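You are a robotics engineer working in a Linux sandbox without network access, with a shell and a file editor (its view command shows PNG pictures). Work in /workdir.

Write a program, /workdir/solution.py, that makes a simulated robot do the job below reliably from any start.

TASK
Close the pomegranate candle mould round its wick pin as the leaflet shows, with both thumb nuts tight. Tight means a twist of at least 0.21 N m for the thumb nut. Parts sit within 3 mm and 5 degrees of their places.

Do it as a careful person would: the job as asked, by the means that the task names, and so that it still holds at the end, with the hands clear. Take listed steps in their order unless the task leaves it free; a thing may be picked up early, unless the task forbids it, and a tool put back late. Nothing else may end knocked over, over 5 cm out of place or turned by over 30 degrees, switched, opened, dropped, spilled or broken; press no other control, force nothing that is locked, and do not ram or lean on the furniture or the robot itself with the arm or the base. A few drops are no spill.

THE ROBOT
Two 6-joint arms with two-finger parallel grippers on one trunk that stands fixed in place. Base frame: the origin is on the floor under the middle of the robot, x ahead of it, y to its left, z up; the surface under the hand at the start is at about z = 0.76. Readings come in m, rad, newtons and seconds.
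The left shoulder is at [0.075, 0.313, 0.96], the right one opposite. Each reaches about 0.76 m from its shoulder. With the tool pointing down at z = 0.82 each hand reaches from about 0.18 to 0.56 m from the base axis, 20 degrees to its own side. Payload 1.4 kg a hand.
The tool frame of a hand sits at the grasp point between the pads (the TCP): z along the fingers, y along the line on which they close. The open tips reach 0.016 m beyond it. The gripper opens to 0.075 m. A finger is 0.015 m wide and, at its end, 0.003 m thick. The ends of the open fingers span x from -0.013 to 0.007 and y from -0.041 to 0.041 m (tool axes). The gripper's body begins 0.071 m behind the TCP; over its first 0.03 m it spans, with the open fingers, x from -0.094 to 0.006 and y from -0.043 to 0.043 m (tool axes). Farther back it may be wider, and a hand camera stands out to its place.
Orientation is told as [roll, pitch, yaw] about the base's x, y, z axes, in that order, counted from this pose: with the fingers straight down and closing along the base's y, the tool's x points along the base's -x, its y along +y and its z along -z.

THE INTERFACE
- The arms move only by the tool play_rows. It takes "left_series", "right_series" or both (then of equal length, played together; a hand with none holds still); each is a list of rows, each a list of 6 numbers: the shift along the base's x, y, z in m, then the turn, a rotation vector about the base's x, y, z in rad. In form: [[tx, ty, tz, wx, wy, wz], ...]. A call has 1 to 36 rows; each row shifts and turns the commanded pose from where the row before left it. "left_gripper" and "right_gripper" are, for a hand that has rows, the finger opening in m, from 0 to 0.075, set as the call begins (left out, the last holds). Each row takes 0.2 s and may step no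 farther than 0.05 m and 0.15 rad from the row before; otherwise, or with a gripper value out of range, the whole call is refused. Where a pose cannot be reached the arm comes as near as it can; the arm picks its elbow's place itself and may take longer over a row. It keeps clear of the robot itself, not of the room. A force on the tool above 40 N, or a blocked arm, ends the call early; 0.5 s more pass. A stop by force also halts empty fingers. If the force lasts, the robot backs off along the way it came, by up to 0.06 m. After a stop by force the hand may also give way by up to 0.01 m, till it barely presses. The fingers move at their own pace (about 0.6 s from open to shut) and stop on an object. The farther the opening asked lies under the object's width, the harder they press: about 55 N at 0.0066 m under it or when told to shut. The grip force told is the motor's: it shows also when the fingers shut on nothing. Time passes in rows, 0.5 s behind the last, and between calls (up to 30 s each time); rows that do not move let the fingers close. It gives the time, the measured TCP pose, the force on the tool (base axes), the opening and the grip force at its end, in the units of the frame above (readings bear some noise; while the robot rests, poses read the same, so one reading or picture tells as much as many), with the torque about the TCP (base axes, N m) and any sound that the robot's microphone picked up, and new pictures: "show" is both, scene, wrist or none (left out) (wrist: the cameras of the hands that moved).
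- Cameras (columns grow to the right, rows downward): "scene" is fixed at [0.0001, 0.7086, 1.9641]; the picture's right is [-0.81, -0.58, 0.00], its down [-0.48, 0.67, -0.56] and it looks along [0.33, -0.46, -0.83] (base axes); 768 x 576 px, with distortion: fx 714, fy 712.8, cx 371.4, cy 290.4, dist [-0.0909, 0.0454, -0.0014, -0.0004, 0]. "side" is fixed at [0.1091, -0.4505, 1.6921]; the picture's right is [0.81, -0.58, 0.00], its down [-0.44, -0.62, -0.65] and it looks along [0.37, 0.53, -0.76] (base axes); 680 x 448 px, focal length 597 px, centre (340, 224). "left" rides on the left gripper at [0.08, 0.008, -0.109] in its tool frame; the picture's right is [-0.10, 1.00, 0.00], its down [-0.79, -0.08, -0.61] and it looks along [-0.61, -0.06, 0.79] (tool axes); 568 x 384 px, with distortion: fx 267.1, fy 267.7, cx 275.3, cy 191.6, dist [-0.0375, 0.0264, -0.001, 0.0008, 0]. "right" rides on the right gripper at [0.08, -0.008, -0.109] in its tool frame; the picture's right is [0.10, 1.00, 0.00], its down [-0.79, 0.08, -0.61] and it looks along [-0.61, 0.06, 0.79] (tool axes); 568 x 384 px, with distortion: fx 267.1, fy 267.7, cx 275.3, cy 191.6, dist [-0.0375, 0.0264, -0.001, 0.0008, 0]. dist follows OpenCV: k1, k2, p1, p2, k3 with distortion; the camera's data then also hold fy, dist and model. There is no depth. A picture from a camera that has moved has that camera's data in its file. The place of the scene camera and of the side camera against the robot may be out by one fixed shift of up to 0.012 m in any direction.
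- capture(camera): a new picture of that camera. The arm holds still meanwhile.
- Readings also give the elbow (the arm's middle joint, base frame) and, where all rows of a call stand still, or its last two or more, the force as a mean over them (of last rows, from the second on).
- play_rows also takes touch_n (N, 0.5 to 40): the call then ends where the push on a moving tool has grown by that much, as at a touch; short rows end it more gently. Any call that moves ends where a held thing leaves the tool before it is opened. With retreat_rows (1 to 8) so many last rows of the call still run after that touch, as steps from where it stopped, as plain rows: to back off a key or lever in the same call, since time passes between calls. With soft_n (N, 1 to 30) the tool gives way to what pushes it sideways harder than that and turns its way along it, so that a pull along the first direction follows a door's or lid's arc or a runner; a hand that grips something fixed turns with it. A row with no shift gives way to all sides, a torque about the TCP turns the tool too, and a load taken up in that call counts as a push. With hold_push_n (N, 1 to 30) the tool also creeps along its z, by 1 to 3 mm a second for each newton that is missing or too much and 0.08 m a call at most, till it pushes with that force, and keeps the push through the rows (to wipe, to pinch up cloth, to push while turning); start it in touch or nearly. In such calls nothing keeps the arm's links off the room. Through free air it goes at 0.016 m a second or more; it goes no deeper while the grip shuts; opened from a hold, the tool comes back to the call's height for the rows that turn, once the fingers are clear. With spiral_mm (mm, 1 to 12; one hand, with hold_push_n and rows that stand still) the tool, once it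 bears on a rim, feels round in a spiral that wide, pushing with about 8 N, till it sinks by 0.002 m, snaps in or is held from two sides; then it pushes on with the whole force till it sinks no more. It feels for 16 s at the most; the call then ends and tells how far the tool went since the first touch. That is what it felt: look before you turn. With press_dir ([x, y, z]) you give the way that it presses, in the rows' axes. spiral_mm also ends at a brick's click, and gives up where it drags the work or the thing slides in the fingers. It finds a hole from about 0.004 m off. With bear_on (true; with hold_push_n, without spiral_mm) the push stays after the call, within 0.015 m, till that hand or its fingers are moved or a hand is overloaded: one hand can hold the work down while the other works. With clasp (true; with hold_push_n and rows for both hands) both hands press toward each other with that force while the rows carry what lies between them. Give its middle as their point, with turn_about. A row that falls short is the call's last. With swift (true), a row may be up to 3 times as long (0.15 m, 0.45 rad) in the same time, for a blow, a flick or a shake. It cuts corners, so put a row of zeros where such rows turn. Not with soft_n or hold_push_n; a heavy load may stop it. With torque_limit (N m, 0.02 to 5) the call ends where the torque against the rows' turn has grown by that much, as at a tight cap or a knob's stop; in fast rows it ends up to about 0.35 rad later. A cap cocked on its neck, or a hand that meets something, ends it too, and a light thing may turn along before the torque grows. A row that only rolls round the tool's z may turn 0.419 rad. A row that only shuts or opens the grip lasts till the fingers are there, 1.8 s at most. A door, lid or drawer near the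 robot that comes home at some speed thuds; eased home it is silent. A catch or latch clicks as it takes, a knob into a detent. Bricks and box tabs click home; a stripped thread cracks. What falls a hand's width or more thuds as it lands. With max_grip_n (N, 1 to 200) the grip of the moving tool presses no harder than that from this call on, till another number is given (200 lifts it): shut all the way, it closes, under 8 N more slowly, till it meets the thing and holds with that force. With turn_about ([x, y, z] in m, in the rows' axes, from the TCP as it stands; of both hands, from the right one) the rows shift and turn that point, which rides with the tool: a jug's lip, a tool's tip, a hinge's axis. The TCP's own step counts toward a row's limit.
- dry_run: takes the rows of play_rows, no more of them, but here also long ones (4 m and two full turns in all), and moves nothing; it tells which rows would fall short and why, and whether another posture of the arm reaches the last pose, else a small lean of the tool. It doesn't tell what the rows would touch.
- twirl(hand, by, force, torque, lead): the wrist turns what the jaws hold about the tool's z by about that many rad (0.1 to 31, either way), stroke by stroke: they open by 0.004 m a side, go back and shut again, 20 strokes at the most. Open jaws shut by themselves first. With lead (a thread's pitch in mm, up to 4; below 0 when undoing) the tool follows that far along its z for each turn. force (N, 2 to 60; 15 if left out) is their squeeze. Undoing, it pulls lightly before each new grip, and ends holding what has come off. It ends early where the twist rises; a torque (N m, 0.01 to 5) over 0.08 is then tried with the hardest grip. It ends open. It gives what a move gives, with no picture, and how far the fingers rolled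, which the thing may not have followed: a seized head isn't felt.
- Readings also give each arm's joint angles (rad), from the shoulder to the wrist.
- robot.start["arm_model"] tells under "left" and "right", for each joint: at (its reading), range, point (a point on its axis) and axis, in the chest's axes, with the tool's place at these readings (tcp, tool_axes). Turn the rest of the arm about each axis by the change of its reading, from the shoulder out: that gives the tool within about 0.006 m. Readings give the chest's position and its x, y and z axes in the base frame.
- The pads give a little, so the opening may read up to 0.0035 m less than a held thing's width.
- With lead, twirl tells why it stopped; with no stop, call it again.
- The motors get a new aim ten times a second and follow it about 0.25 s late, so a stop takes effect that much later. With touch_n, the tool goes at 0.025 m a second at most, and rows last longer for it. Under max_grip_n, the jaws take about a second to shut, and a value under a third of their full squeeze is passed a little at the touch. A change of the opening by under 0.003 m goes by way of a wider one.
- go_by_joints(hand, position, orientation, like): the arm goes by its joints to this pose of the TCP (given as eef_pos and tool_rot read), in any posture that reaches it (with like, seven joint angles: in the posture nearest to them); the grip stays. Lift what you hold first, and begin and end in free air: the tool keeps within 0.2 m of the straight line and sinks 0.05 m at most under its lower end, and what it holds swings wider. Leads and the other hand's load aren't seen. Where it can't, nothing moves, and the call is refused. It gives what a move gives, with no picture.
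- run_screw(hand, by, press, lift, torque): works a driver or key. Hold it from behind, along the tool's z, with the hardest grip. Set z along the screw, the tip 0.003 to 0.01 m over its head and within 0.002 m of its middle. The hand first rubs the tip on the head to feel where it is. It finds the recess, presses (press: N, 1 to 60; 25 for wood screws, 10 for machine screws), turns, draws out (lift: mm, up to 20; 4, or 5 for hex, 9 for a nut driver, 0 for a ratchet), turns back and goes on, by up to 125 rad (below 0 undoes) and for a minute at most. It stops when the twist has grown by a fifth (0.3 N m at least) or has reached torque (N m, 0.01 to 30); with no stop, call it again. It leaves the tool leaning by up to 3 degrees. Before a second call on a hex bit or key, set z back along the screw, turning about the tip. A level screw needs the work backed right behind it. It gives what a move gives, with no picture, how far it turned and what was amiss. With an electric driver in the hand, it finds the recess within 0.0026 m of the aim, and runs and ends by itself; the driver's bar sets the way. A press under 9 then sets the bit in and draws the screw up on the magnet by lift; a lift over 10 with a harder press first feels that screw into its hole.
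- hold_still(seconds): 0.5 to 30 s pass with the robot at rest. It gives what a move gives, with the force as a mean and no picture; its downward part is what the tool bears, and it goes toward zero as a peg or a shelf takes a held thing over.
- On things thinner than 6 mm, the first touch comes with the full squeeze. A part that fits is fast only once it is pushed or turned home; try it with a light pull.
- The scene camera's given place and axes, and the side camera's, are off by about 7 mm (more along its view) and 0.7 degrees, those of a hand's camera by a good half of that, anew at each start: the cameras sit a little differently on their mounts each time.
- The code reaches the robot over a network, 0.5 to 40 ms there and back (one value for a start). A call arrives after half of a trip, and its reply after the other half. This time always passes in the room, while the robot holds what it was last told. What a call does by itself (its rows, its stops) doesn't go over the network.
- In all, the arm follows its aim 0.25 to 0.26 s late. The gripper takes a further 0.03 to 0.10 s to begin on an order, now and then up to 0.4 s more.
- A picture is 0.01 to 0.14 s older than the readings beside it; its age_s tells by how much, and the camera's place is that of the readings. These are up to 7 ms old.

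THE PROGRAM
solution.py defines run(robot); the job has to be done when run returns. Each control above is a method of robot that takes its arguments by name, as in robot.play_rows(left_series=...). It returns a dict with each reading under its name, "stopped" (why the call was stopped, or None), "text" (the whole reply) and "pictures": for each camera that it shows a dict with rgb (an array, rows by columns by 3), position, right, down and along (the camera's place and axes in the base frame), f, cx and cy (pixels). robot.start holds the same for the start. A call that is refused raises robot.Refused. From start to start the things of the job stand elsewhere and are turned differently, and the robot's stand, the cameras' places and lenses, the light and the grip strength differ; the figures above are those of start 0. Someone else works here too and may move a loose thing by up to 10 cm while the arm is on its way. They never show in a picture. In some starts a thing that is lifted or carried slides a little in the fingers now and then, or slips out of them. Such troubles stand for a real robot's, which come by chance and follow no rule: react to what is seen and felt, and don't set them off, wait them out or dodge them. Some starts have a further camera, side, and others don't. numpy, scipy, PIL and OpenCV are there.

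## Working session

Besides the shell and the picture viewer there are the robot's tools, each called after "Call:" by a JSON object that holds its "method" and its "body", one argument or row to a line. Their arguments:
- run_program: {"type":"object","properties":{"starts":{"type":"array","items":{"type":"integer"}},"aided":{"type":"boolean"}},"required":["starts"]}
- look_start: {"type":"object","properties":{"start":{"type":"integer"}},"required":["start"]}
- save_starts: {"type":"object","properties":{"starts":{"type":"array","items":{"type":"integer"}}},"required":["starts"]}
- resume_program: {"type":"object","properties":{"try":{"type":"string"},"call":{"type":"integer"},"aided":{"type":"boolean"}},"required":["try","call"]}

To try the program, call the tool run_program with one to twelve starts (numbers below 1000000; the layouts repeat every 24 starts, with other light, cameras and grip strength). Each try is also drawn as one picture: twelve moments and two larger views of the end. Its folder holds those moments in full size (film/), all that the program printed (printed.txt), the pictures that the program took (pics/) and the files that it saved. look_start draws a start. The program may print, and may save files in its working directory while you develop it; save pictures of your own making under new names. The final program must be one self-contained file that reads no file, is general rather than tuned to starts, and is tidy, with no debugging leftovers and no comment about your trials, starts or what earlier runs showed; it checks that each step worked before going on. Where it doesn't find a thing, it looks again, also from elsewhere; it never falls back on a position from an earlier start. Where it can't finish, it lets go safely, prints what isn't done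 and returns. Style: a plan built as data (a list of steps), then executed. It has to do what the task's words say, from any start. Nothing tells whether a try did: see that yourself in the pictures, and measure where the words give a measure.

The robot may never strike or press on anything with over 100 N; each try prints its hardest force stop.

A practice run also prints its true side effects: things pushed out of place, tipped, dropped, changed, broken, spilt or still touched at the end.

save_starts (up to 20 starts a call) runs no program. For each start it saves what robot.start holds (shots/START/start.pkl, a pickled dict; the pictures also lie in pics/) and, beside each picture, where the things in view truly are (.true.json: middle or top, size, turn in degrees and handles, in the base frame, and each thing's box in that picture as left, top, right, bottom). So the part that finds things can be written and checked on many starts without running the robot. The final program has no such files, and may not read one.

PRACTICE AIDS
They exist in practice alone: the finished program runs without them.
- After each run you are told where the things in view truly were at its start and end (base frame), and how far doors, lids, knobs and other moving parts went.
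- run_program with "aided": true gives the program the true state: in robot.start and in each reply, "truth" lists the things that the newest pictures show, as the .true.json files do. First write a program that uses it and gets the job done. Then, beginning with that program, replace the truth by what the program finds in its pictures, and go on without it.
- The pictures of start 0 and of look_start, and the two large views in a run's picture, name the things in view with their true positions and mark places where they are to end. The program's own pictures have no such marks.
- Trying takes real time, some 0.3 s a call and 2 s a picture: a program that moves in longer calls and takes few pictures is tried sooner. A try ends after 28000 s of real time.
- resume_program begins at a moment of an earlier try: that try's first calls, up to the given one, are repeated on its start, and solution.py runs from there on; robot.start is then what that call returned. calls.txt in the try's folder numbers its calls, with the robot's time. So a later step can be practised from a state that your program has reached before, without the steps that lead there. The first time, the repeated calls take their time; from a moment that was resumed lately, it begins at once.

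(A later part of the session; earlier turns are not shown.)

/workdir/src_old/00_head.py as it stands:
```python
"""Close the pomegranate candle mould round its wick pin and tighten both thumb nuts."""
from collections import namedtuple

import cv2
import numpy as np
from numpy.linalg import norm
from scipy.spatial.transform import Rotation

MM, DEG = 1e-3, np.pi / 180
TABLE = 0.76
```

```bash
cd /workdir; ls; wc -l src/*; cat mk.sh build.sh; cat src/00_head.py src/10_geometry.py src/20_shapes.py
```

```text
build.sh
cal.py
cal2.py
cal3.py
cal4.py
cal5.py
col.py
data.py
dev.py
devfoot.py
ed.py
ex1.py
ex_base.py
fing.py
fing2.py
fits.pkl
g1.py
g2.py
geo.py
kin.py
lib.py
mk.sh
mo.py
mont.py
pics
runs
shots
solution.py
src
src_old
start0
t1.py
tab.py
v
x1.py
x2.py
x3.py
x4.py
x5.py
xb.py
   20 src/00_head.py
   89 src/10_geometry.py
  158 src/20_shapes.py
  178 src/30_vision.py
  192 src/40_arm.py
   88 src/50_belief.py
  208 src/60_scene.py
  199 src/70_handling.py
  182 src/80_job.py
 1314 total
#!/bin/bash
cd /workdir; sh build.sh; cat lib.py devfoot.py $1 > solution.py; python3 -c "import ast;ast.parse(open('solution.py').read())"
#!/bin/bash
cd /workdir; cat src/[0-9]*.py > lib.py
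"""Close the pomegranate candle mould round its wick pin and tighten both thumb nuts.

The hands' cameras find each part by laying a model of its edges on their pictures. The same
pictures correct what the soft joints report. Every grasp is chosen so that the part can be set
down as it has to be, if need be by way of a rest on the table.
"""
from collections import namedtuple
from dataclasses import dataclass, replace

import cv2
import numpy as np
from numpy.linalg import inv, norm
from scipy.spatial.transform import Rotation

MM, DEG = 1e-3, np.pi / 180
TABLE = 0.76


class Setback(Exception):
    """A step did not work out."""


# ---------------------------------------------------------------- geometry
# A pose is a 4 x 4 matrix; a step is a shift and a rotation vector.

def rot(vector):
    return cv2.Rodrigues(np.asarray(vector, float))[0]


def rotvec(matrix):
    return Rotation.from_matrix(matrix.reshape(-1, 3, 3)).as_rotvec().reshape(matrix.shape[:-1])


def pose(matrix, point=(0, 0, 0)):
    result = np.eye(4)
    result[:3, :3], result[:3, 3] = matrix, point
    return result


def shift(x=0.0, y=0.0, z=0.0):
    return pose(np.eye(3), (x, y, z))


def turn(x=0.0, y=0.0, z=0.0):
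    return pose(rot((x, y, z)))


def spins(count):
    return np.array([turn(z=2 * np.pi * i / count) for i in range(count)])


def apply(T, points):
    return np.asarray(points, float) @ T[:3, :3].T + T[:3, 3]


def nudged(T, step):
    """T after a step in its own axes."""
    return T @ pose(rot(step[3:]), step[:3])


def step_between(A, B):
    """The step from A to B in the axes of A."""
    D = inv(A) @ B
    return np.r_[D[:3, 3], rotvec(D[:3, :3])]


def gap_between(A, B):
    """The step from A to B in the base's axes, as a row takes it."""
    return np.concatenate([B[..., :3, 3] - A[..., :3, 3], rotvec(B[..., :3, :3] @ A[..., :3, :3].swapaxes(-1, -2))], -1)


def cross_matrix(vector):
    return np.cross(np.eye(3), vector)


def adjoint(T):
    """Turns a step of the pose T into the step of the frame that T is given in."""
    R = T[:3, :3]
    return np.block([[R, cross_matrix(T[:3, 3]) @ R], [0 * R, R]])


def unit(vector):
    return np.asarray(vector, float) / (norm(vector, axis=-1, keepdims=True) + 1e-12)


def heading(vector):
    return np.arctan2(vector[..., 1], vector[..., 0])


def tilt(T):
    return np.arccos(np.clip(T[2, 2], -1, 1))


def upright(T):
    return shift(*T[:3, 3]) @ turn(z=heading(T[:3, 0]))


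def hand_pose(point, yaw, pitch):
    """Fingers down at the point and leaning ahead by the pitch; the camera is behind them, seen along the yaw."""
    return shift(*point) @ turn(z=yaw) @ turn(y=np.pi - pitch)


def spread(millimetres, degrees):
    """How well a pose is known along and about its three axes."""
    return np.r_[np.ones(3) * millimetres * MM, np.ones(3) * degrees * DEG]


def stiffness(millimetres, degrees):
    return np.diag(spread(millimetres, degrees) ** -2.0)


# ---------------------------------------------------------------- the parts' shapes
# A part's frame has its origin in the middle of its underside and z upward. Its sizes are in mm.
# An edge is a row of points with their directions; which edges show depends on where the eye is.

PLATE_TOP, STUD_TOP, STUD_X = 14.0, 85.0, 46.2
LOWER_TOP, UPPER_TOP, CAVITY_FLOOR = 34.0, 30.0, 12.0
NUT_TOP, HOLDER_TOP, PIN_LENGTH = 18.0, 22.0, 85.0


def line(a, b, count):
    a, b = np.array(a, float), np.array(b, float)
    return np.c_[a + np.linspace(0, 1, count)[:, None] * (b - a), np.tile(unit(b - a), (count, 1))]


def ring(x, z, radius, count, facing=None, least=0.0):
    """A level circle, or only the part of it whose outside faces the given way."""
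    angle = np.arange(count) * 2 * np.pi / count
    out = np.c_[np.cos(angle), np.sin(angle), 0 * angle]
    edge = np.c_[(x, 0, z) + radius * out, -out[:, 1], out[:, 0], out[:, 2]]
    return edge if facing is None else edge[out[:, :2] @ unit(facing[:2]) > least]


def rim(length, width, z, corner, count, eye=None):
    """A level rectangle without its corners, or only the sides that the eye looks at."""
    edges = [np.zeros((0, 6))]
    for sx, sy in ((1, 0), (-1, 0), (0, 1), (0, -1)):
        middle = np.array([sx * length, sy * width, z])
        half = np.array([sy * (length - corner), sx * (width - corner), 0])
        if eye is None or (eye - middle) @ (sx, sy, 0) > 0.2 * abs(eye[2] - z):
            edges.append(line(middle - half, middle + half, int(count * norm(half) / length) + 2))
    return np.vstack(edges)


def flanks(x, radius, low, high, eye, count):
    """The two outlines of an upright rod."""
    side = radius * unit([-eye[1], eye[0] - x])
    return np.vstack([line((x + s[0], s[1], low), (x + s[0], s[1], high), count) for s in (side, -side)])


def drum(radius, low, high, eye, count):
    """The whole outline of an upright cylinder."""
    top, bottom = ring(0, high, radius, count), ring(0, low, radius, count)
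    facing = top[:, :2] @ eye[:2] > radius ** 2
    sides = flanks(0, radius, low + 2, high - 2, eye, int(4.5 * norm(unit(eye)[:2])))
    return np.vstack([top[facing != (eye[2] > high)], bottom[facing != (eye[2] < low)], sides])


def plate_edges(eye):
    edges = [rim(80, 49.8, PLATE_TOP, 4, 26)]
    for x in (STUD_X, -STUD_X):
        to_eye = eye - (x, 0, 0)
        edges += [flanks(x, 3.9, PLATE_TOP + 2, STUD_TOP - 3, eye, 19), ring(x, STUD_TOP - 1, 3.4, 12, -to_eye, 0.3),
                  ring(x, PLATE_TOP, 3.9, 12, to_eye, 0.3)]
    return edges


def half_edges(eye, top, middle):
    return [rim(61.1, 29, top, 6, 26), rim(61.1, 29, 0.8, 6, 14, eye), ring(STUD_X, top, 4.65, 20),
            ring(-STUD_X, top, 4.65, 20), ring(0, top, middle, int(middle + 24))]


def nut_edges(eye):
    boss = drum(9, 0, 8.9, eye, 24)
    past_head = boss[:, :2] + (eye[:2] - boss[:, :2]) * (9 - boss[:, 2:3]) / np.maximum(eye[2] - boss[:, 2:3], 1)
    holes = [ring(0, z, 4.25, 16) for z, way in ((NUT_TOP, 1), (0, -1)) if way * unit(eye - (0, 0, z))[2] > 0.15]
    return [drum(14, 8.9, NUT_TOP - 1, eye, 40), boss[(norm(past_head, axis=1) > 15) | (eye[2] < 9)]] + holes


def holder_edges(eye):
    return [rim(16, 16, HOLDER_TOP, 2, 10), rim(16, 16, 0, 2, 8, eye), ring(0, HOLDER_TOP, 2.8, 12, eye, -0.6)]


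def pin_edges(eye):
    return [flanks(0, 1.45, 2, PIN_LENGTH - 2, eye, 28), ring(0, 0.3, 1.2, 24, eye, 0.8), ring(0, PIN_LENGTH - 0.3, 1.2, 24, -eye, 0.8)]


def box(length, width, top, x=0.0):
    return np.array([(x - length, -width, 0), (x + length, width, top)]) * MM


def corners(length, width, top):
    return np.array([(x, y, z) for x in (length, -length) for y in (width, -width) for z in (0, top)]) * MM


def grasps(places, leans, reach, yaws=(0,)):
    """The hand's poses in a part's frame: the point so far beyond the TCP lies at one of the places."""
    return np.array([hand_pose(np.array(place) * MM, yaw, lean * DEG) @ shift(z=-reach * MM)
                     for place in places for yaw in yaws for lean in leans])


@dataclass(eq=False)
class Shape:
    name: str
    edges: object
    hull: object = None  # corners of a convex body round it
    boxes: tuple = ()  # the room that it takes up
    drops: object = ()  # wax drops on it
    colour: str = ""
    lies: tuple = ((0, 360),)  # ways to lie on a table: its tilt, and after what turn it looks the same again
    twins: object = None  # turns that map it on itself
    grasps: object = None
    width: float = 0.0
    screens: tuple = ()  # what stands round it: poses in its frame, each with a box

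    def rests(self, every):
        """Poses in which it lies on the level z = 0, its middle over the origin, every so many degrees."""
        result = []
        for lean, period in self.lies:
            points = apply(turn(y=lean * DEG), self.hull)
            resting = shift(-points[:, 0].mean(), 0, -points[:, 2].min()) @ turn(y=lean * DEG)
            result += [turn(z=yaw * DEG) @ resting for yaw in range(0, max(period, 1), every)]
        return np.array(result)


LEANS = range(-30, 50, 5)
PLATE = Shape("clamp plate", plate_edges, corners(80, 50, PLATE_TOP),
              (box(80, 50, PLATE_TOP), box(4, 4, STUD_TOP, STUD_X), box(4, 4, STUD_TOP, -STUD_X)),
              np.array([(-20.3, -38.9, PLATE_TOP), (-11.3, -41.8, PLATE_TOP), (68.4, 20.5, PLATE_TOP)]) * MM)
LOWER = Shape("lower mould half", lambda eye: half_edges(eye, LOWER_TOP, 23), corners(61, 29, LOWER_TOP), (box(61, 29, LOWER_TOP),),
              colour="pink", lies=((0, 180),), twins=spins(2), width=58 * MM,
              grasps=grasps([(x, 0, 23) for x in (0, -12, 12)], LEANS, 0, (0, np.pi)))
UPPER = Shape("upper mould half", lambda eye: half_edges(eye, UPPER_TOP, 12.2), corners(61, 29, UPPER_TOP), (box(61, 29, UPPER_TOP),),
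              np.array([(18.2, -11.8, UPPER_TOP), (22.1, -18.9, UPPER_TOP), (-17.1, 14.3, UPPER_TOP)]) * MM,
              colour="pink", twins=spins(1), width=58 * MM, grasps=grasps([(x, 0, 21) for x in (0, -12, 12)], LEANS, 0, (0, np.pi)))
NUT = Shape("thumb nut", nut_edges, np.vstack([ring(0, z, r, 12)[:, :3] for z, r in ((0, 9), (9, 14), (NUT_TOP, 14))]) * MM,
            (box(12.5, 12.5, NUT_TOP),), colour="yellow", lies=((0, 0), (62, 360), (90, 360), (180, 0)), twins=spins(36),
            width=28 * MM, grasps=grasps([(0, 0, 13)], LEANS, 9.5))
HOLDER = Shape("pin holder", holder_edges, corners(16, 16, HOLDER_TOP), (box(16, 16, HOLDER_TOP),), colour="yellow", lies=((0, 90),))
PIN = Shape("wick pin", pin_edges, corners(1.5, 1.5, PIN_LENGTH), (box(1.5, 1.5, PIN_LENGTH),), lies=((90, 180),), twins=spins(36),
            width=3 * MM, grasps=grasps([(0, 0, 55)], LEANS, 0))

# The hand, in the tool's frame. A finger's y counts from its pad.
FINGER = np.array([(7, 2, 16), (7, 25, -54), (7, 0, 16), (7, 0, -75), (-6, 2, 16), (-60, 20, -46), (-6, 0, 16), (-60, 0, -46),
                   (7, 25, -75), (-80, 0, -75), (-80, 22, -75)]) * MM
FINGER_EDGES = (((7, 24.6, -55.6), (6, 7.7, -12), 0.3, 12), ((6, 7.7, -12), (7.8, 1.1, 16), 0.1, 10),
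                ((-56.2, 2.3, -42.8), (-5.4, -0.4, 15.6), 0.3, 14), ((-5.4, -0.4, 15.6), (7.8, 1.1, 16), 0.2, 5))
PALM = np.array([(x, y, z) for x in (9, -94) for y in (46, -46) for z in (-66, -100)]) * MM
CAMERA_AT, CAMERA_SIZE = np.array([80, 0, -109]) * MM, 40 * MM


def both_fingers(points, opening):
    return [(np.asarray(points) + (0, opening / 2, 0)) * (1, side, 1) for side in (1, -1)]


def finger_shape(opening):
    edges = [line(a + first * (b - a), a + 0.9 * (b - a), count)
             for *ends, first, count in FINGER_EDGES for a, b in both_fingers(ends, opening / MM)]
    return Shape("fingers", lambda eye: edges)


def hand_body(opening):
    """Points all over the underside of the hand, and how far each should keep from things."""
    fingers = [np.linspace(finger[i], finger[i + 1], 14) for finger in both_fingers(FINGER, opening) for i in (0, 2, 4, 6)]
    palm = np.linspace(np.linspace(PALM[0], PALM[2], 9), np.linspace(PALM[4], PALM[6], 9), 9)
    fingers, palm = np.vstack(fingers), np.vstack(palm)
    return np.vstack([fingers, palm, CAMERA_AT]), np.r_[np.zeros(len(fingers)), np.full(len(palm), 5 * MM), CAMERA_SIZE]
```

```bash
cd /workdir; cat src/30_vision.py src/40_arm.py
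```

```text
# ---------------------------------------------------------------- seeing

Fit = namedtuple("Fit", "pose info match seen")  # pose in the camera, its information, share of edges found, share in view
NO_FIT = Fit(np.eye(4), np.zeros((6, 6)), 0.0, 0.0)
GOOD_MATCH, SURE_MATCH = 0.42, 0.6


def unscreened(shape, points, eye):
    """Which of the shape's points the things round it leave in sight of the eye."""
    clear = np.ones(len(points), bool)
    for T, ends in shape.screens:
        start = apply(inv(T), eye)
        near, far = np.sort((ends[:, None] - start) / (apply(inv(T), points) - start + 1e-9), 0)
        clear &= near.max(1) > np.minimum(far.min(1), 0.98)
    return clear


class View:
    """One picture, with what is needed to lay shapes on it."""

    def __init__(self, picture):
        self.rgb = picture["rgb"]
        self.size = np.array(self.rgb.shape[1::-1])
        self.focal = np.array([picture["f"], picture.get("fy", picture["f"])])
        self.centre = np.array([picture["cx"], picture["cy"]])
        self.dist = np.array(picture.get("dist", np.zeros(5)), float)
        axes = np.array([picture[name] for name in ("right", "down", "along")]).T
        self.camera = pose(Rotation.from_matrix(axes).as_matrix(), picture["position"])
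        self.hidden, self.known = np.zeros((2, *self.rgb.shape[:2]), bool)
        smooth = cv2.GaussianBlur(self.rgb.astype(np.float32), (0, 0), 0.7)
        smooth *= 130 / max(np.median(smooth[self.size[1] // 2:]), 30)
        gx, gy = self.slopes = [cv2.Scharr(smooth, -1, dx, 1 - dx) / 32 for dx in (1, 0)]
        grain = np.dstack([(gx * gx - gy * gy).sum(2), 2 * (gx * gy).sum(2)]) / ((gx * gx + gy * gy).sum(2, keepdims=True) + 50)
        self.grains = {0: grain}
        red, green, blue = np.log(smooth + 12).transpose(2, 0, 1)
        pink, yellow = (tint - np.median(tint) for tint in (red + blue - 2 * green, (red + green) / 2 - blue))
        self.colours = {"pink": pink > 0.16, "yellow": (yellow - pink > 0.25) & (yellow > 0.12)}
        self.drops = self.find_drops(red - green, pink)

    @staticmethod
    def find_drops(redness, pink):
        """Middles of the small spots that are redder than all round them."""
        lift = cv2.morphologyEx(redness, cv2.MORPH_TOPHAT, cv2.getStructuringElement(cv2.MORPH_ELLIPSE, (21, 21)))
        peak = cv2.dilate(lift, np.ones((7, 7), np.uint8))
        count, labels, stats, _ = cv2.connectedComponentsWithStats(np.uint8((lift > 0.6 * peak) & (lift > 0.16) & (pink > 0.12)))
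        rows, columns = np.nonzero(labels)
        label, weight = labels[rows, columns], (lift - 0.55 * peak)[rows, columns]
        sums = [np.bincount(label, weight * value, count) for value in (columns, rows, 1)]
        small = (stats[:, 2:4].max(1) < 20) & (sums[2] > 0)
        return np.c_[sums[0], sums[1]][small] / sums[2][small, None]

    def project(self, points):
        x, y = np.clip(points[..., :2] / np.maximum(points[..., 2:], 0.01), -3, 3).T
        k1, k2, p1, p2, k3 = self.dist
        r = np.minimum(x * x + y * y, 2)
        gain = 1 + r * (k1 + r * (k2 + r * k3))
        bent = np.stack([x * gain + 2 * p1 * x * y + p2 * (r + 2 * x * x), y * gain + p1 * (r + 2 * y * y) + 2 * p2 * x * y], -1)
        return bent * self.focal + self.centre

    def ray(self, pixel):
        point = np.r_[(pixel - self.centre) / self.focal, 1]
        for _ in range(4):
            point[:2] += (pixel - self.project(point)) / self.focal
        return unit(point)

    def on_level(self, pixel, height):
        """The place in the room at this height that the pixel shows."""
        way = self.camera[:3, :3] @ self.ray(pixel)
        return self.camera[:3, 3] + way * (height - self.camera[2, 3]) / min(way[2], -0.05)

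    def outline(self, hulls, margin):
        """A mask of convex bodies that are given in the camera's frame."""
        mask = np.zeros(self.hidden.shape, np.uint8)
        for hull in hulls:
            cv2.fillConvexPoly(mask, cv2.convexHull(np.round(self.project(hull)).astype(np.int32)), 1)
        return cv2.dilate(mask, np.ones((2 * margin + 1,) * 2, np.uint8)) > 0

    def at(self, image, pixels):
        columns, rows = np.moveaxis(np.clip(np.round(pixels).astype(int), 0, self.size - 1), -1, 0)
        return image[rows, columns]

    def free(self, pixels):
        return ((pixels > 2) & (pixels < self.size - 3)).all(-1) & ~self.at(self.hidden, pixels)

    def shown(self, shape, T, points):
        seen = apply(T, points)
        return self.free(self.project(seen)) & (seen[:, 2] > 0.03) & unscreened(shape, points, inv(T)[:3, 3])

    def motion(self, T, points):
        """How the points' pixels move with a small step of the pose T."""
        x, y, z = apply(T, points).T
        lens = np.zeros((len(points), 2, 3))
        lens[:, 0, 0], lens[:, 1, 1], lens[:, 0, 2], lens[:, 1, 2] = 1 / z, 1 / z, -x / z ** 2, -y / z ** 2
        lens = lens * self.focal[:, None] @ T[:3, :3]
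        return np.concatenate([lens, np.cross(points[:, None], lens)], 2)

    def lay(self, shape, T):
        """The shape's edge points at the pose T, their pixels and the edges' normals in the picture."""
        edges = np.vstack(shape.edges(inv(T)[:3, 3] / MM))
        points = edges[:, :3] * MM
        pixels = self.project(apply(T, points))
        along = unit(self.project(apply(T, points + edges[:, 3:] * 1e-4)) - pixels)
        return points, pixels, np.c_[-along[:, 1], along[:, 0]]

    def edges_near(self, pixels, normals, reach):
        """Along each normal: where the picture has edges that run the right way, and how clear they are."""
        steps = np.arange(-reach - 0.5, reach + 0.6, 0.5)
        probes = np.float32(pixels[:, None] + steps[:, None] * normals[:, None])
        gx, gy = (cv2.remap(slope, probes, None, cv2.INTER_CUBIC, borderMode=cv2.BORDER_REPLICATE) for slope in self.slopes)
        nx, ny = normals.T[:, :, None, None]
        across, along = norm(gx * nx + gy * ny, axis=2), norm(gy * nx - gx * ny, axis=2)
        before, here, after = across[:, :-2], across[:, 1:-1], across[:, 2:]
        fine = np.clip(0.5 * (before - after) / (before - 2 * here + after - 1e-6), -0.5, 0.5)
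        clear = np.maximum(here ** 2 - 2 * along[:, 1:-1] ** 2, 0) / (here ** 2 + 25) * ((here > before) & (here >= after))
        return steps[1:-1] + 0.5 * fine, clear * (1 + np.minimum(here, 40) / 40) / 2

    def fit(self, shape, guess, prior, reach):
        """The pose near the guess at which the shape's edges and wax drops lie best on the picture."""
        T, drops = guess, np.reshape(shape.drops, (-1, 3))
        for width in (reach, max(reach / 2, 2), 2):
            points, pixels, normals = self.lay(shape, T)
            shown, spots = self.shown(shape, T, points), drops[self.shown(shape, T, drops)]
            if shown.sum() < 10:
                return NO_FIT
            places, clear = self.edges_near(pixels[shown], normals[shown], width)
            slope = np.einsum("ni,nij->nj", normals[shown], self.motion(T, points[shown]))
            gaps, spot_slope = self.drops - self.project(apply(T, spots))[:, None], self.motion(T, spots)
            step, drift = np.zeros(6), step_between(guess, T)
            for blur in np.geomspace(width / 2, max(width / 6, 0.5), 6):
                like = clear * np.exp(-0.5 * ((places - (slope @ step)[:, None]) / blur) ** 2)
                share = like / (like.sum(1, keepdims=True) + 0.15)
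                spot_like = np.exp(-0.25 * ((gaps - (spot_slope @ step)[:, None]) ** 2).sum(2) / blur ** 2)
                spot_share = 10 * spot_like / (spot_like.sum(1, keepdims=True) + 0.1)
                info = slope.T * share.sum(1) @ slope + np.einsum("n,nij,nik->jk", spot_share.sum(1), spot_slope, spot_slope)
                pull = slope.T @ (share * places).sum(1) + np.einsum("nm,nmi,nij->j", spot_share, gaps, spot_slope)
                noise = (2 * blur) ** 2
                step = np.linalg.solve(info / noise + prior, pull / noise - prior @ drift)
            T = nudged(T, step)
        return Fit(T, info, (share.sum() + spot_share.sum()) / (shown.sum() + 10 * len(spots)), shown.mean())

    def patches(self, colour, size):
        """Places on the table where there is a patch of this colour and about this area."""
        mask = cv2.morphologyEx(np.uint8(self.colours[colour] & ~self.hidden & ~self.known), cv2.MORPH_OPEN, np.ones((3, 3), np.uint8))
        _, _, stats, middles = cv2.connectedComponentsWithStats(mask)
        places = [self.on_level(pixel, TABLE + 18 * MM) for pixel in middles[1:]]
        return [place for place, area in zip(places, stats[1:, 4])
                if 0.15 < area * (self.distance(place) / self.focal[0]) ** 2 / size < 5]

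    def distance(self, place):
        return norm(place - self.camera[:3, 3])

    def slide(self, shape, T):
        """The pose T, slid over the picture to where the grain suits its edges best, and a score for that."""
        points, pixels, normals = (values[::2] for values in self.lay(shape, T))
        stride = int(np.clip(np.ptp(pixels, axis=0).max() / 60, 0, 3)) + 1
        if stride not in self.grains:
            self.grains[stride] = cv2.GaussianBlur(self.grains[0], (0, 0), 0.5 + 0.6 * stride)
        slides = np.mgrid[-12:13, -12:13].reshape(2, -1).T * stride
        probes, (nx, ny) = pixels + slides[:, None], normals.T
        suits = (self.at(self.grains[stride], probes) * np.c_[nx * nx - ny * ny, 2 * nx * ny]).sum(2)
        scores = (suits * self.free(probes) * unscreened(shape, points, inv(T)[:3, 3])).mean(1) * stride ** 0.5
        middle = self.project(apply(T, shape.hull.mean(0)))
        return scores.max(), turn(*np.cross(self.ray(middle), self.ray(middle + slides[scores.argmax()]))) @ T

    def search(self, shape, guesses, tries=8):
        """The best fit that the most promising of many rough poses in the room lead to."""
        ranked = sorted((self.slide(shape, inv(self.camera) @ T) for T in guesses), key=lambda item: -item[0])
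        fits = [self.fit(shape, T, stiffness(10, 5), 7) for _, T in ranked[:tries]]
        ways = spins(2 if len(shape.drops) else 1)
        fits = [self.fit(shape, fit.pose @ way, stiffness(10, 5), 2) for fit in fits if fit.match for way in ways]
        return max([fit for fit in fits if fit.seen > 0.4 and self.coloured(shape, fit.pose) > 0.45] + [NO_FIT], key=lambda fit: fit.match)

    def coloured(self, shape, T):
        """The share of the shape's picture that has its colour."""
        inside = self.outline([apply(T, shape.hull)], 0) & ~self.hidden
        return (self.colours[shape.colour] & inside).sum() / (inside.sum() + 1) if shape.colour else 1.0


# ---------------------------------------------------------------- the arms

JOINTS = [0, 1, 3, 4, 5, 6]
OPEN = 0.075
CLEAR = TABLE + 0.115  # nothing among the parts stands as high as this
STILL = np.zeros(6)
EASE_OUT = (0.45, 0.3, 0.17, 0.08)  # a move that ends slowly ends without overshoot
SAG = np.array([0, 3.8, 1.5, 10, 11.5, 0]) * DEG  # how far each joint gives, per metre of the hand's lever
WEIGHT_AT = (-0.03, 0, -0.11)
# What the readings don't tell: joint offsets, a shift of the arm, the hand's mount, and a rest that changes with the posture.
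WANDER = spread(0.5, 0.2)
ARM_SPREAD = np.r_[np.array([1.5, 1.5, 1.5, 3, 2]) * DEG, [15 * MM] * 3, spread(3, (0.5, 0.5, 2)), WANDER]


class Arm:
    """One arm: its kinematics, corrected by what its camera has shown, and its moves.

    The kinematics take any number of poses or of joint readings at once.
    """

    def __init__(self, robot, side):
        self.robot, self.side = robot, side
        model = robot.start["arm_model"][side]
        chest = pose(np.array(robot.start["chest axes"]).T, robot.start["chest position"])
        points = apply(chest, np.array(model["point"])[JOINTS])
        axes = unit(np.array(model["axis"])[JOINTS] @ chest[:3, :3].T)
        self.lines = np.stack([np.c_[axes, np.zeros(6)], np.c_[points, np.ones(6)]], -1)
        self.twists = [np.vstack([np.c_[cross_matrix(axis), np.cross(point, axis)], np.zeros(4)]) for axis, point in zip(axes, points)]
        self.shoulder = points[0]
        self.zero = np.array(model["at"])[JOINTS]
        self.limits = np.array(model["range"])[JOINTS].T + [[0.04, 0.04, 0.15, 0.04, 0.04, 0.04], [-0.04] * 6]
        self.home = chest @ pose(Rotation.from_matrix(np.array(model["tool_axes"]).T).as_matrix(), model["tcp"])
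        self.errors = np.zeros(len(ARM_SPREAD))
        self.load = self.in_hand = self.as_grasped = self.load_match = None
        self.read(robot.start)
        self.aim = self.seen_from = self.joints
        self.lens = inv(self.chain(self.joints)[0]) @ View(robot.start["pictures"][side]).camera

    def nudge(self, step):
        self.errors = self.errors + step

    def chain(self, joints):
        """The tool's pose as the robot reckons it, and how each joint moves it."""
        T, lines = np.broadcast_to(np.eye(4), joints.shape[:-1] + (4, 4)), []
        for angle, axis, twist in zip(np.moveaxis(joints - self.zero, -1, 0)[..., None, None], self.lines, self.twists):
            lines.append(T[..., :3, :] @ axis)
            T = T @ (np.eye(4) + np.sin(angle) * twist + (1 - np.cos(angle)) * (twist @ twist))
        T = T @ self.home
        axes, points = np.moveaxis(np.stack(lines, -3), -1, 0)
        return T, np.concatenate([np.cross(axes, T[..., None, :3, 3] - points), axes], -1)

    def fingers(self, joints=None, errors=None):
        """Where the fingers truly are at these readings."""
        joints = self.joints if joints is None else joints
        errors = self.errors if errors is None else errors
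        T, J = self.chain(joints)
        weight = T[..., :3, :3] @ WEIGHT_AT
        lever = J[..., 2] + J[..., 3] * weight[..., 1:2] - J[..., 4] * weight[..., :1]
        T = self.chain(joints + np.r_[errors[:5], 0] - SAG * lever)[0]
        return shift(*errors[5:8]) @ nudged(T, errors[8:14] + errors[14:])

    def bearing(self, point):
        return heading(np.asarray(point)[..., :2] - self.shoulder[:2])

    def converge(self, place, target, joints):
        for _ in range(14):
            gap = gap_between(place(joints), target)
            if np.abs(gap).max() < 2e-5:
                break
            J = self.chain(joints)[1]
            step = np.linalg.solve(J @ J.swapaxes(-1, -2) + 1e-5 * np.eye(6), J @ gap[..., None])[..., 0]
            joints = joints + step / np.maximum(2 * np.abs(step).max(-1, keepdims=True), 1)
            joints[..., 2] = np.maximum(joints[..., 2], 0.12)
        return joints, np.abs(gap).max(-1) < 1e-3

    def solve(self, target, near=None):
        """The readings at which the fingers truly have this pose, and each joint's room to its limits (below 0: out of reach)."""
        if near is None:
            near = np.zeros(target.shape[:-2] + (6,)) + (self.zero[0], 0.7, 1.1, 1.2, np.pi / 2, 0)
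            near[..., 0] += self.lines[0, 2, 0] * (self.bearing(target[..., :3, 3]) - self.bearing(self.home[:3, 3]))
            near[..., 5] = heading((inv(self.chain(near)[0]) @ target)[..., 0]) * np.sign(self.lines[5, :, 0] @ self.home[:, 2])
        joints, found = self.converge(self.fingers, target, near)
        return joints, np.where(found[..., None], np.minimum(joints - self.limits[0], self.limits[1] - joints), -1)

    def strain(self, target):
        """How awkward the pose is for the arm; infinite where it leaves no room for corrections."""
        room = self.solve(target)[1]
        return np.where(room.min(-1) > 0.04, np.exp(-room / 0.12).sum(-1), np.inf)

    def reach(self, target, near=None):
        joints, room = self.solve(target, near)
        if room.min() < -0.03:
            raise Setback(f"the {self.side} hand can't reach there")
        return joints

    def raised(self, T):
        """The pose, lifted as far as the hand and its load need to pass over the parts."""
        points, sizes = hand_body(self.opening)
        lowest = (apply(T, points)[:, 2] - sizes).min()
        if self.load:
            lowest = min(lowest, apply(T @ self.in_hand, self.load.shape.hull)[:, 2].min())
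        return shift(z=max(CLEAR - lowest, 0)) @ T

    def lifted(self, joints):
        return np.clip(self.solve(self.raised(self.fingers(joints)), joints)[0], *self.limits)

    def read(self, reply):
        side, self.reply = self.side, reply
        self.reading = pose(Rotation.from_euler("xyz", reply[side + "_tool_rot"]).as_matrix(), reply[side + "_eef_pos"]) @ turn(y=np.pi)
        self.joints = self.converge(lambda q: self.chain(q)[0], self.reading, np.array(reply[side + "_joint angles"])[JOINTS])[0]
        self.opening = reply[side + "_grip_width"]

    def play(self, rows, opening=None, **options):
        """Plays the rows, and tells whether they all ran."""
        if opening is not None:
            options[self.side + "_gripper"] = float(np.clip(opening, 0, OPEN))
        for first in range(0, len(rows), 36):
            options[self.side + "_series"] = np.array(rows[first:first + 36], float).tolist()
            self.read(self.robot.play_rows(**options))
            stopped = self.reply["stopped"]
            if stopped:
                self.aim = self.joints
                self.read(self.robot.hold_still(seconds=0.5))
            if self.load and not self.holds(self.load.shape):
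                thing, self.load = self.load, None
                thing.lose(self.fingers()[:3, 3])
                raise Setback(f"the {thing.name} slipped out of the fingers")
            if stopped:
                return False
        return True

    def holds(self, shape):
        return max(shape.width - 5 * MM, shape.width / 4) < self.opening < shape.width + 3 * MM

    def grip(self, opening):
        self.play([STILL] * 2, opening)

    def felt(self, what):
        """The upright part of the force or the torque on the resting hand."""
        self.play([STILL] * 3)
        return self.reply[f"{self.side}_{what}"][2]

    def follow(self, path, pace=0.02, swing=0.1, trim=False, **options):
        """Through a list of joint readings, at no more than the pace (m) and the swing (rad) a row.

        With trim, which is for free air, the rows also make up for what the soft joints lag behind their aim.
        """
        rows, before = [], self.reading if trim else self.chain(self.aim)[0]
        for self.aim in path:
            after = self.chain(self.aim)[0]
            gap = gap_between(before, after)
            count = int(max(norm(gap[:3]) / pace, norm(gap[3:]) / swing)) + 1
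            rows, before = rows + [gap / count] * count, after
        return self.play(rows[:-1] + [share * rows[-1] for share in EASE_OUT], **options)

    def line(self, *targets, **options):
        """Straight from pose to pose."""
        path = [self.aim]
        for target in targets:
            path.append(self.reach(target, path[-1]))
        return self.follow(path[1:], **options)

    def rise(self, **options):
        self.follow([self.lifted(self.aim)], **options)

    def travel(self, target, **options):
        """Up, over the parts by the joints, and down to the pose."""
        goal = self.reach(target)
        first, last = self.lifted(self.aim), self.lifted(goal)
        way = np.linspace(first, last, int(np.abs(last - first).max() / 0.12) + 2)
        path = [self.lifted(joints) for joints in way] + [goal] if np.abs(goal - self.aim).max() > 0.02 else [goal]
        if not self.follow(path, 0.035, 0.14, **options):
            raise Setback(f"the {self.side} hand was stopped on its way")

    def look(self):
        """A picture from this hand, with the hand itself marked as hiding what is behind it."""
        self.play([STILL], show="wrist")
        view = View(self.reply["pictures"][self.side])
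        view.camera = self.fingers() @ self.lens
        view.hidden = view.outline([apply(inv(self.lens), hull) for hull in both_fingers(FINGER, self.opening) + [PALM]], 3)
        return view

    def find_fingers(self):
        """Measures where the camera sits against the fingers, and tells whether it could."""
        view = self.look()
        view.hidden[:] = False
        fit = view.fit(finger_shape(self.opening), inv(self.lens), stiffness(5, 0.05), 12)
        if fit.match > GOOD_MATCH:
            self.lens = inv(fit.pose)
        return fit.match > GOOD_MATCH
```

```bash
cd /workdir; cat src/50_belief.py src/60_scene.py
```

```text
# ---------------------------------------------------------------- what is known

FIT_NOISE = np.diag(spread(0.2, 0.15) ** 2)


class Thing:
    """A part. Its place is its pose on the base that it stands on, or in the room; None while it isn't found."""

    def __init__(self, shape):
        self.shape, self.name = shape, shape.name
        self.base = self.place = self.last_at = None

    @property
    def pose(self):
        if self.base is None:
            return self.place
        return None if self.base.pose is None else self.base.pose @ self.place

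    def nudge(self, step):
        if self.place is not None:
            self.place = nudged(self.place, step)

    def lose(self, point):
        self.base, self.place, self.last_at = None, None, point


class Belief:
    """A Kalman filter over the arms' hidden errors and the things' places."""

    def __init__(self):
        self.slots, self.cov = {}, np.zeros((0, 0))

    def reset(self, owner, doubt):
        if owner not in self.slots:
            self.slots[owner] = len(self.cov) + np.arange(len(doubt))
            self.cov = np.pad(self.cov, (0, len(doubt)))
        slot = self.slots[owner]
        self.cov[slot], self.cov[:, slot] = 0, 0
        self.loosen(owner, doubt)

    def loosen(self, owner, doubt):
        self.cov[self.slots[owner], self.slots[owner]] += np.square(doubt)

    def put(self, thing, place, doubt, base=None):
        thing.base, thing.place = base, place
        self.reset(thing, doubt)

    def forget_posture(self, arm):
        """The part of an arm's error that goes with its posture fades as it moves on."""
        kept = np.exp(-norm(arm.joints - arm.seen_from))
        slot = self.slots[arm][-6:]
        self.cov[slot] *= kept
        self.cov[:, slot] *= kept
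        self.cov[slot, slot] += (1 - kept ** 2) * WANDER ** 2
        arm.errors[-6:] *= kept
        arm.seen_from = arm.joints

    def expect(self, arm, thing):
        """The thing's pose in the hand's camera, how that changes with the state, and its covariance."""
        def in_camera(errors):
            return inv(arm.fingers(None, errors) @ arm.lens) @ thing.pose
        T, H = in_camera(arm.errors), np.zeros((6, len(self.cov)))
        H[:, self.slots[arm]] = np.array([step_between(T, in_camera(arm.errors + step)) / 1e-5 for step in 1e-5 * np.eye(len(arm.errors))]).T
        H[:, self.slots[thing]] = np.eye(6)
        if thing.base:
            H[:, self.slots[thing.base]] = adjoint(inv(thing.place))
        return T, H, H @ self.cov @ H.T

    def surprise(self, arm, thing, fit):
        """How many standard deviations the fit lies from what was expected."""
        T, _, cov = self.expect(arm, thing)
        miss = step_between(fit.pose, T)
        return np.sqrt(abs(miss @ np.linalg.solve(np.eye(6) + fit.info @ (cov + FIT_NOISE), fit.info) @ miss))

    def correct(self, arm, thing, fit):
        info = np.linalg.solve(np.eye(6) + fit.info @ FIT_NOISE, fit.info)
        total = np.zeros(len(self.cov))
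        for _ in range(3):
            T, H, cov = self.expect(arm, thing)
            gain = self.cov @ H.T @ np.linalg.solve(np.eye(6) + info @ cov, info)
            step = gain @ (H @ total - step_between(fit.pose, T)) - total
            total += step
            for owner, slot in self.slots.items():
                owner.nudge(step[slot])
        self.cov -= gain @ H @ self.cov
        self.cov = (self.cov + self.cov.T) / 2


# ---------------------------------------------------------------- finding the parts

WORK_AREA = np.array([(0.15, -0.6), (0.74, 0.6)])
MIDDLE_SPOTS = [(0.45, 0.0), (0.45, 0.14), (0.45, -0.14), (0.58, 0.0), (0.33, 0.0)]
SURVEY_SPOTS = [(0.53, 0.27), (0.56, -0.27), (0.63, -0.08), (0.63, -0.42), (0.63, 0.15), (0.63, 0.4), (0.4, -0.35), (0.4, 0.35),
                (0.45, -0.1), (0.45, 0.1), (0.3, -0.1), (0.3, 0.15)]
PLATE_VIEWS = [(0.22, 0, 0.15), (0.2, -0.9, 0.1), (0.2, 0.9, 0.1), (0.22, 0.4, 0.45), (0.18, -0.4, 0)]  # distance, swing, pitch
SIGHT = np.array([-0.4, 0, 0.917])  # from the camera to the middle of what the hand leaves free, in the tool's axes
PUSHED = spread((4, 4, 0), (0, 0, 3))
PATCH_AREAS = {"pink": 0.122 * 0.058, "yellow": 0.028 ** 2}


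def in_work_area(point):
    return (WORK_AREA[0] < point[:2]).all() and (point[:2] < WORK_AREA[1]).all()


class Scene:
    """The arms and the parts, and the looking that keeps track of them."""

    def __init__(self, robot):
        self.arms = self.left, self.right = Arm(robot, "left"), Arm(robot, "right")
        self.things = [Thing(shape) for shape in (PLATE, LOWER, UPPER, HOLDER, PIN, NUT, NUT)]
        self.plate, self.lower, self.upper, self.holder, self.pin, *self.nuts = self.things
        self.belief = Belief()
        for arm in self.arms:
            self.belief.reset(arm, ARM_SPREAD)

    def park(self, *arms):
        for arm in arms or self.arms:
            out_of_the_way = hand_pose((0.28, 0.42 * np.sign(arm.shoulder[1]), 1.0), 0, 0)
            if norm(arm.fingers()[:3, 3] - out_of_the_way[:3, 3]) > 0.05:
                arm.travel(out_of_the_way)

    def make_room_for(self, arm):
        self.park(*(other for other in self.arms if other is not arm))

    def arm_for(self, point):
        """The arm on that side, or near the middle the one that is there already."""
        return min(self.arms, key=lambda arm: norm(arm.shoulder - point) + 0.4 * norm(arm.fingers()[:3, 3] - point))

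    def aim_camera(self, arm, point, distance, swing=0.0, pitch=0.1):
        """Turns the hand's camera on the point, from as near to the swing and the pitch as the arm can."""
        options, costs = [], []
        for share in (1, 0.6, 0.2):
            for more in np.arange(0, 0.8, 0.1):
                T = hand_pose((0, 0, 0), arm.bearing(point) + swing * share, pitch + more)
                options.append(arm.raised(shift(*(point - apply(T, CAMERA_AT + distance * SIGHT))) @ T))
                costs.append(3 * more - 3 * share)
        self.make_room_for(arm)
        arm.travel(options[np.argmin(arm.strain(np.array(options)) + costs)])

    def look(self, arm):
        view = arm.look()
        self.belief.forget_posture(arm)
        if arm.load:
            self.measure_load(arm, view)
        return view

    def measure_load(self, arm, view):
        """Sees how the load sits in the fingers, which let it slide along their pads but hardly across them."""
        lever = adjoint(arm.as_grasped)
        prior = lever.T @ stiffness((2, 0.5, 2), (0.7, 2, 0.7)) @ lever
        def fit_from(start):
            return view.fit(arm.load.shape, inv(arm.lens) @ start, prior, 8)
        fit = fit_from(arm.as_grasped)
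        if fit.match < max(arm.load_match - 0.15, GOOD_MATCH):
            starts = [shift(x * MM, 0, z * MM) @ turn(y=y * DEG) @ arm.in_hand for x in (0, -4, 4) for z in (0, 4, 8, 12) for y in (0, -5, 5)]
            other = fit_from(arm.lens @ max(map(fit_from, starts), key=lambda fit: fit.match).pose)
            if other.match > max(fit.match + 0.1, GOOD_MATCH):
                fit, arm.as_grasped = other, arm.lens @ other.pose
        if fit.match > GOOD_MATCH:
            arm.in_hand, arm.load_match = arm.lens @ fit.pose, fit.match
        arm.load.place = arm.fingers() @ arm.in_hand

    def screened(self, thing):
        """The thing's shape, with the other things as what may hide it."""
        screens = []
        for other in self.things:
            if other.base is thing or other is not thing and other.pose is not None and thing.pose is not None:
                T = other.place if other.base is thing else inv(thing.pose) @ other.pose
                screens += [(T, ends) for ends in other.shape.boxes if norm(T[:3, 3]) < 0.2]
        return replace(thing.shape, screens=screens)

    def track(self, arm, view, thing):
        """Corrects the belief by this view of the thing, if it shows about where it is expected."""
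        if thing.pose is None:
            return False
        shape = self.screened(thing)
        T, _, cov = self.belief.expect(arm, thing)
        prior = inv(4 * cov + np.diag(spread(1, 0.7) ** 2))
        fits = [view.fit(shape, start, prior, 6) for start in (T, view.slide(shape, T)[1])]
        fits = [view.fit(shape, fit.pose, prior / 4, 2) for fit in fits if fit.match] + [NO_FIT]
        fit = max(fits, key=lambda fit: fit.match * fit.seen ** 0.2)
        if fit.match < GOOD_MATCH or fit.seen < 0.1:
            return False
        if self.belief.surprise(arm, thing, fit) > 6 and fit.match > SURE_MATCH and fit.seen > 0.25:
            self.belief.loosen(thing.base or thing, PUSHED)
        if self.belief.surprise(arm, thing, fit) > 7:
            return False
        self.belief.correct(arm, thing, fit)
        return True

    def observe(self, arm, *things):
        """Takes a picture, and tells whether it shows any of the things in its place."""
        view = self.look(arm)
        return any([self.track(arm, view, thing) for thing in things])

    def mould(self):
        return [self.plate] + [half for half in (self.lower, self.upper) if half.base is self.plate]

    def adopt(self, arm, view, thing, fit):
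        """Takes the fit for the thing's new place."""
        T = view.camera @ fit.pose
        if thing is self.plate:
            self.belief.put(thing, shift(z=TABLE - T[2, 3]) @ upright(T), spread((30, 30, 0.5), (0.05, 0.05, 10)))
        elif tilt(T) < 15 * DEG:
            self.belief.put(thing, upright(T), spread(20, (3, 3, 10)))
        else:
            self.belief.put(thing, T, spread(20, 10))
        self.belief.correct(arm, thing, fit)

    def spot_plate(self, arm, view):
        """Looks for the plate all over the view: any red spot may be one of its wax drops."""
        places = [view.on_level(pixel, TABLE + PLATE_TOP * MM) for pixel in view.drops[view.free(view.drops)]]
        guesses = [shift(*place) @ spin @ shift(*-drop) for place in places if in_work_area(place) and view.distance(place) < 0.42
                   for drop in PLATE.drops[[0, -1]] for spin in spins(60)]
        fit = view.search(self.screened(self.plate), guesses, 12)
        if fit.match < SURE_MATCH or fit.seen < 0.5:
            return False
        if self.plate.pose is not None and self.belief.surprise(arm, self.plate, fit) < 10:
            self.belief.correct(arm, self.plate, fit)
        else:
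            self.adopt(arm, view, self.plate, fit)
        return True

    def find_plate(self, arm):
        for swing in (0, 0.6, -0.6):
            for spot in MIDDLE_SPOTS:
                self.aim_camera(arm, np.r_[spot, TABLE], 0.26, swing)
                if self.spot_plate(arm, self.look(arm)):
                    return
        raise Setback("the clamp plate is nowhere to be seen")

    def calibrate(self, arm):
        """Learns the arm's errors from views of the plate, which lies level on the table."""
        self.find_plate(arm)
        views, fingers = 0, False
        for distance, swing, pitch in PLATE_VIEWS:
            self.aim_camera(arm, apply(self.plate.pose, (0, 0, 0.03)), distance, swing * np.sign(arm.shoulder[1]), pitch)
            fingers = fingers or arm.find_fingers()
            view = self.look(arm)
            views += self.spot_plate(arm, view) if not views else self.track(arm, view, self.plate) or self.spot_plate(arm, view)
        return fingers and views >= 4

    def strange_patches(self, view, colour):
        """Patches of the colour in the work area that no known thing accounts for."""
        known = [apply(inv(view.camera) @ thing.pose, thing.shape.hull) for thing in self.things
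                 if thing.pose is not None and thing.shape.colour == colour]
        view.known = view.outline([hull for hull in known if hull[:, 2].min() > 0.02], 5)
        return [place for place in view.patches(colour, PATCH_AREAS[colour]) if in_work_area(place)]

    @staticmethod
    def recognise(view, place, colour):
        """Which of the shapes of that colour suits the patch best, and how."""
        fits = [(shape, view.search(shape, shift(*place[:2], TABLE + 5 * MM) @ shape.rests(int(0.5 / np.ptp(shape.hull[:, 0])))))
                for shape in (LOWER, UPPER, HOLDER, NUT) if shape.colour == colour]
        return max(fits, key=lambda item: item[1].match)

    def inspect(self, place, colour):
        """A close look at a patch; where it is a missing thing, that is found."""
        arm = self.arm_for(place)
        for swing in (0, 0.6):
            self.aim_camera(arm, place, 0.2 if colour == "pink" else 0.17, swing)
            view = self.look(arm)
            near = [other for other in self.strange_patches(view, colour) if norm(other - place) < 0.05]
            if not near:
                return
            shape, fit = self.recognise(view, min(near, key=lambda other: norm(other - place)), colour)
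            if fit.match > SURE_MATCH:
                for thing in [thing for thing in self.things if thing.shape is shape and thing.place is None][:1]:
                    self.adopt(arm, view, thing, fit)
                return

    def find(self, *things):
        """Looks for those of the things that are missing, first where they last were and then all over the table."""
        def missing():
            return [thing for thing in things if thing.place is None]
        last = [thing.last_at[:2] for thing in missing() if thing.last_at is not None]
        spots = last + sorted(SURVEY_SPOTS, key=lambda spot: norm(spot - last[0])) if last else SURVEY_SPOTS
        inspected = []
        for spot in spots:
            if not missing():
                return
            point = np.r_[spot, TABLE]
            arm = self.arm_for(point)
            self.aim_camera(arm, point, 0.3)
            view = self.look(arm)
            patches = [(self.recognise(view, place, colour)[1].match, place, colour) for colour in {thing.shape.colour for thing in missing()}
                       for place in self.strange_patches(view, colour) if view.distance(place) < 0.42]
            for match, place, colour in sorted(patches, key=lambda patch: -patch[0]):
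                wanted = any(thing.shape.colour == colour for thing in missing())
                if wanted and match > (0.6 if spot is spots[0] else 0.45) and all(norm(place - other) > 0.02 for other in inspected):
                    inspected.append(place)
                    self.inspect(place, colour)
        if missing():
            raise Setback(f"the {missing()[0].name} is nowhere to be seen")
```

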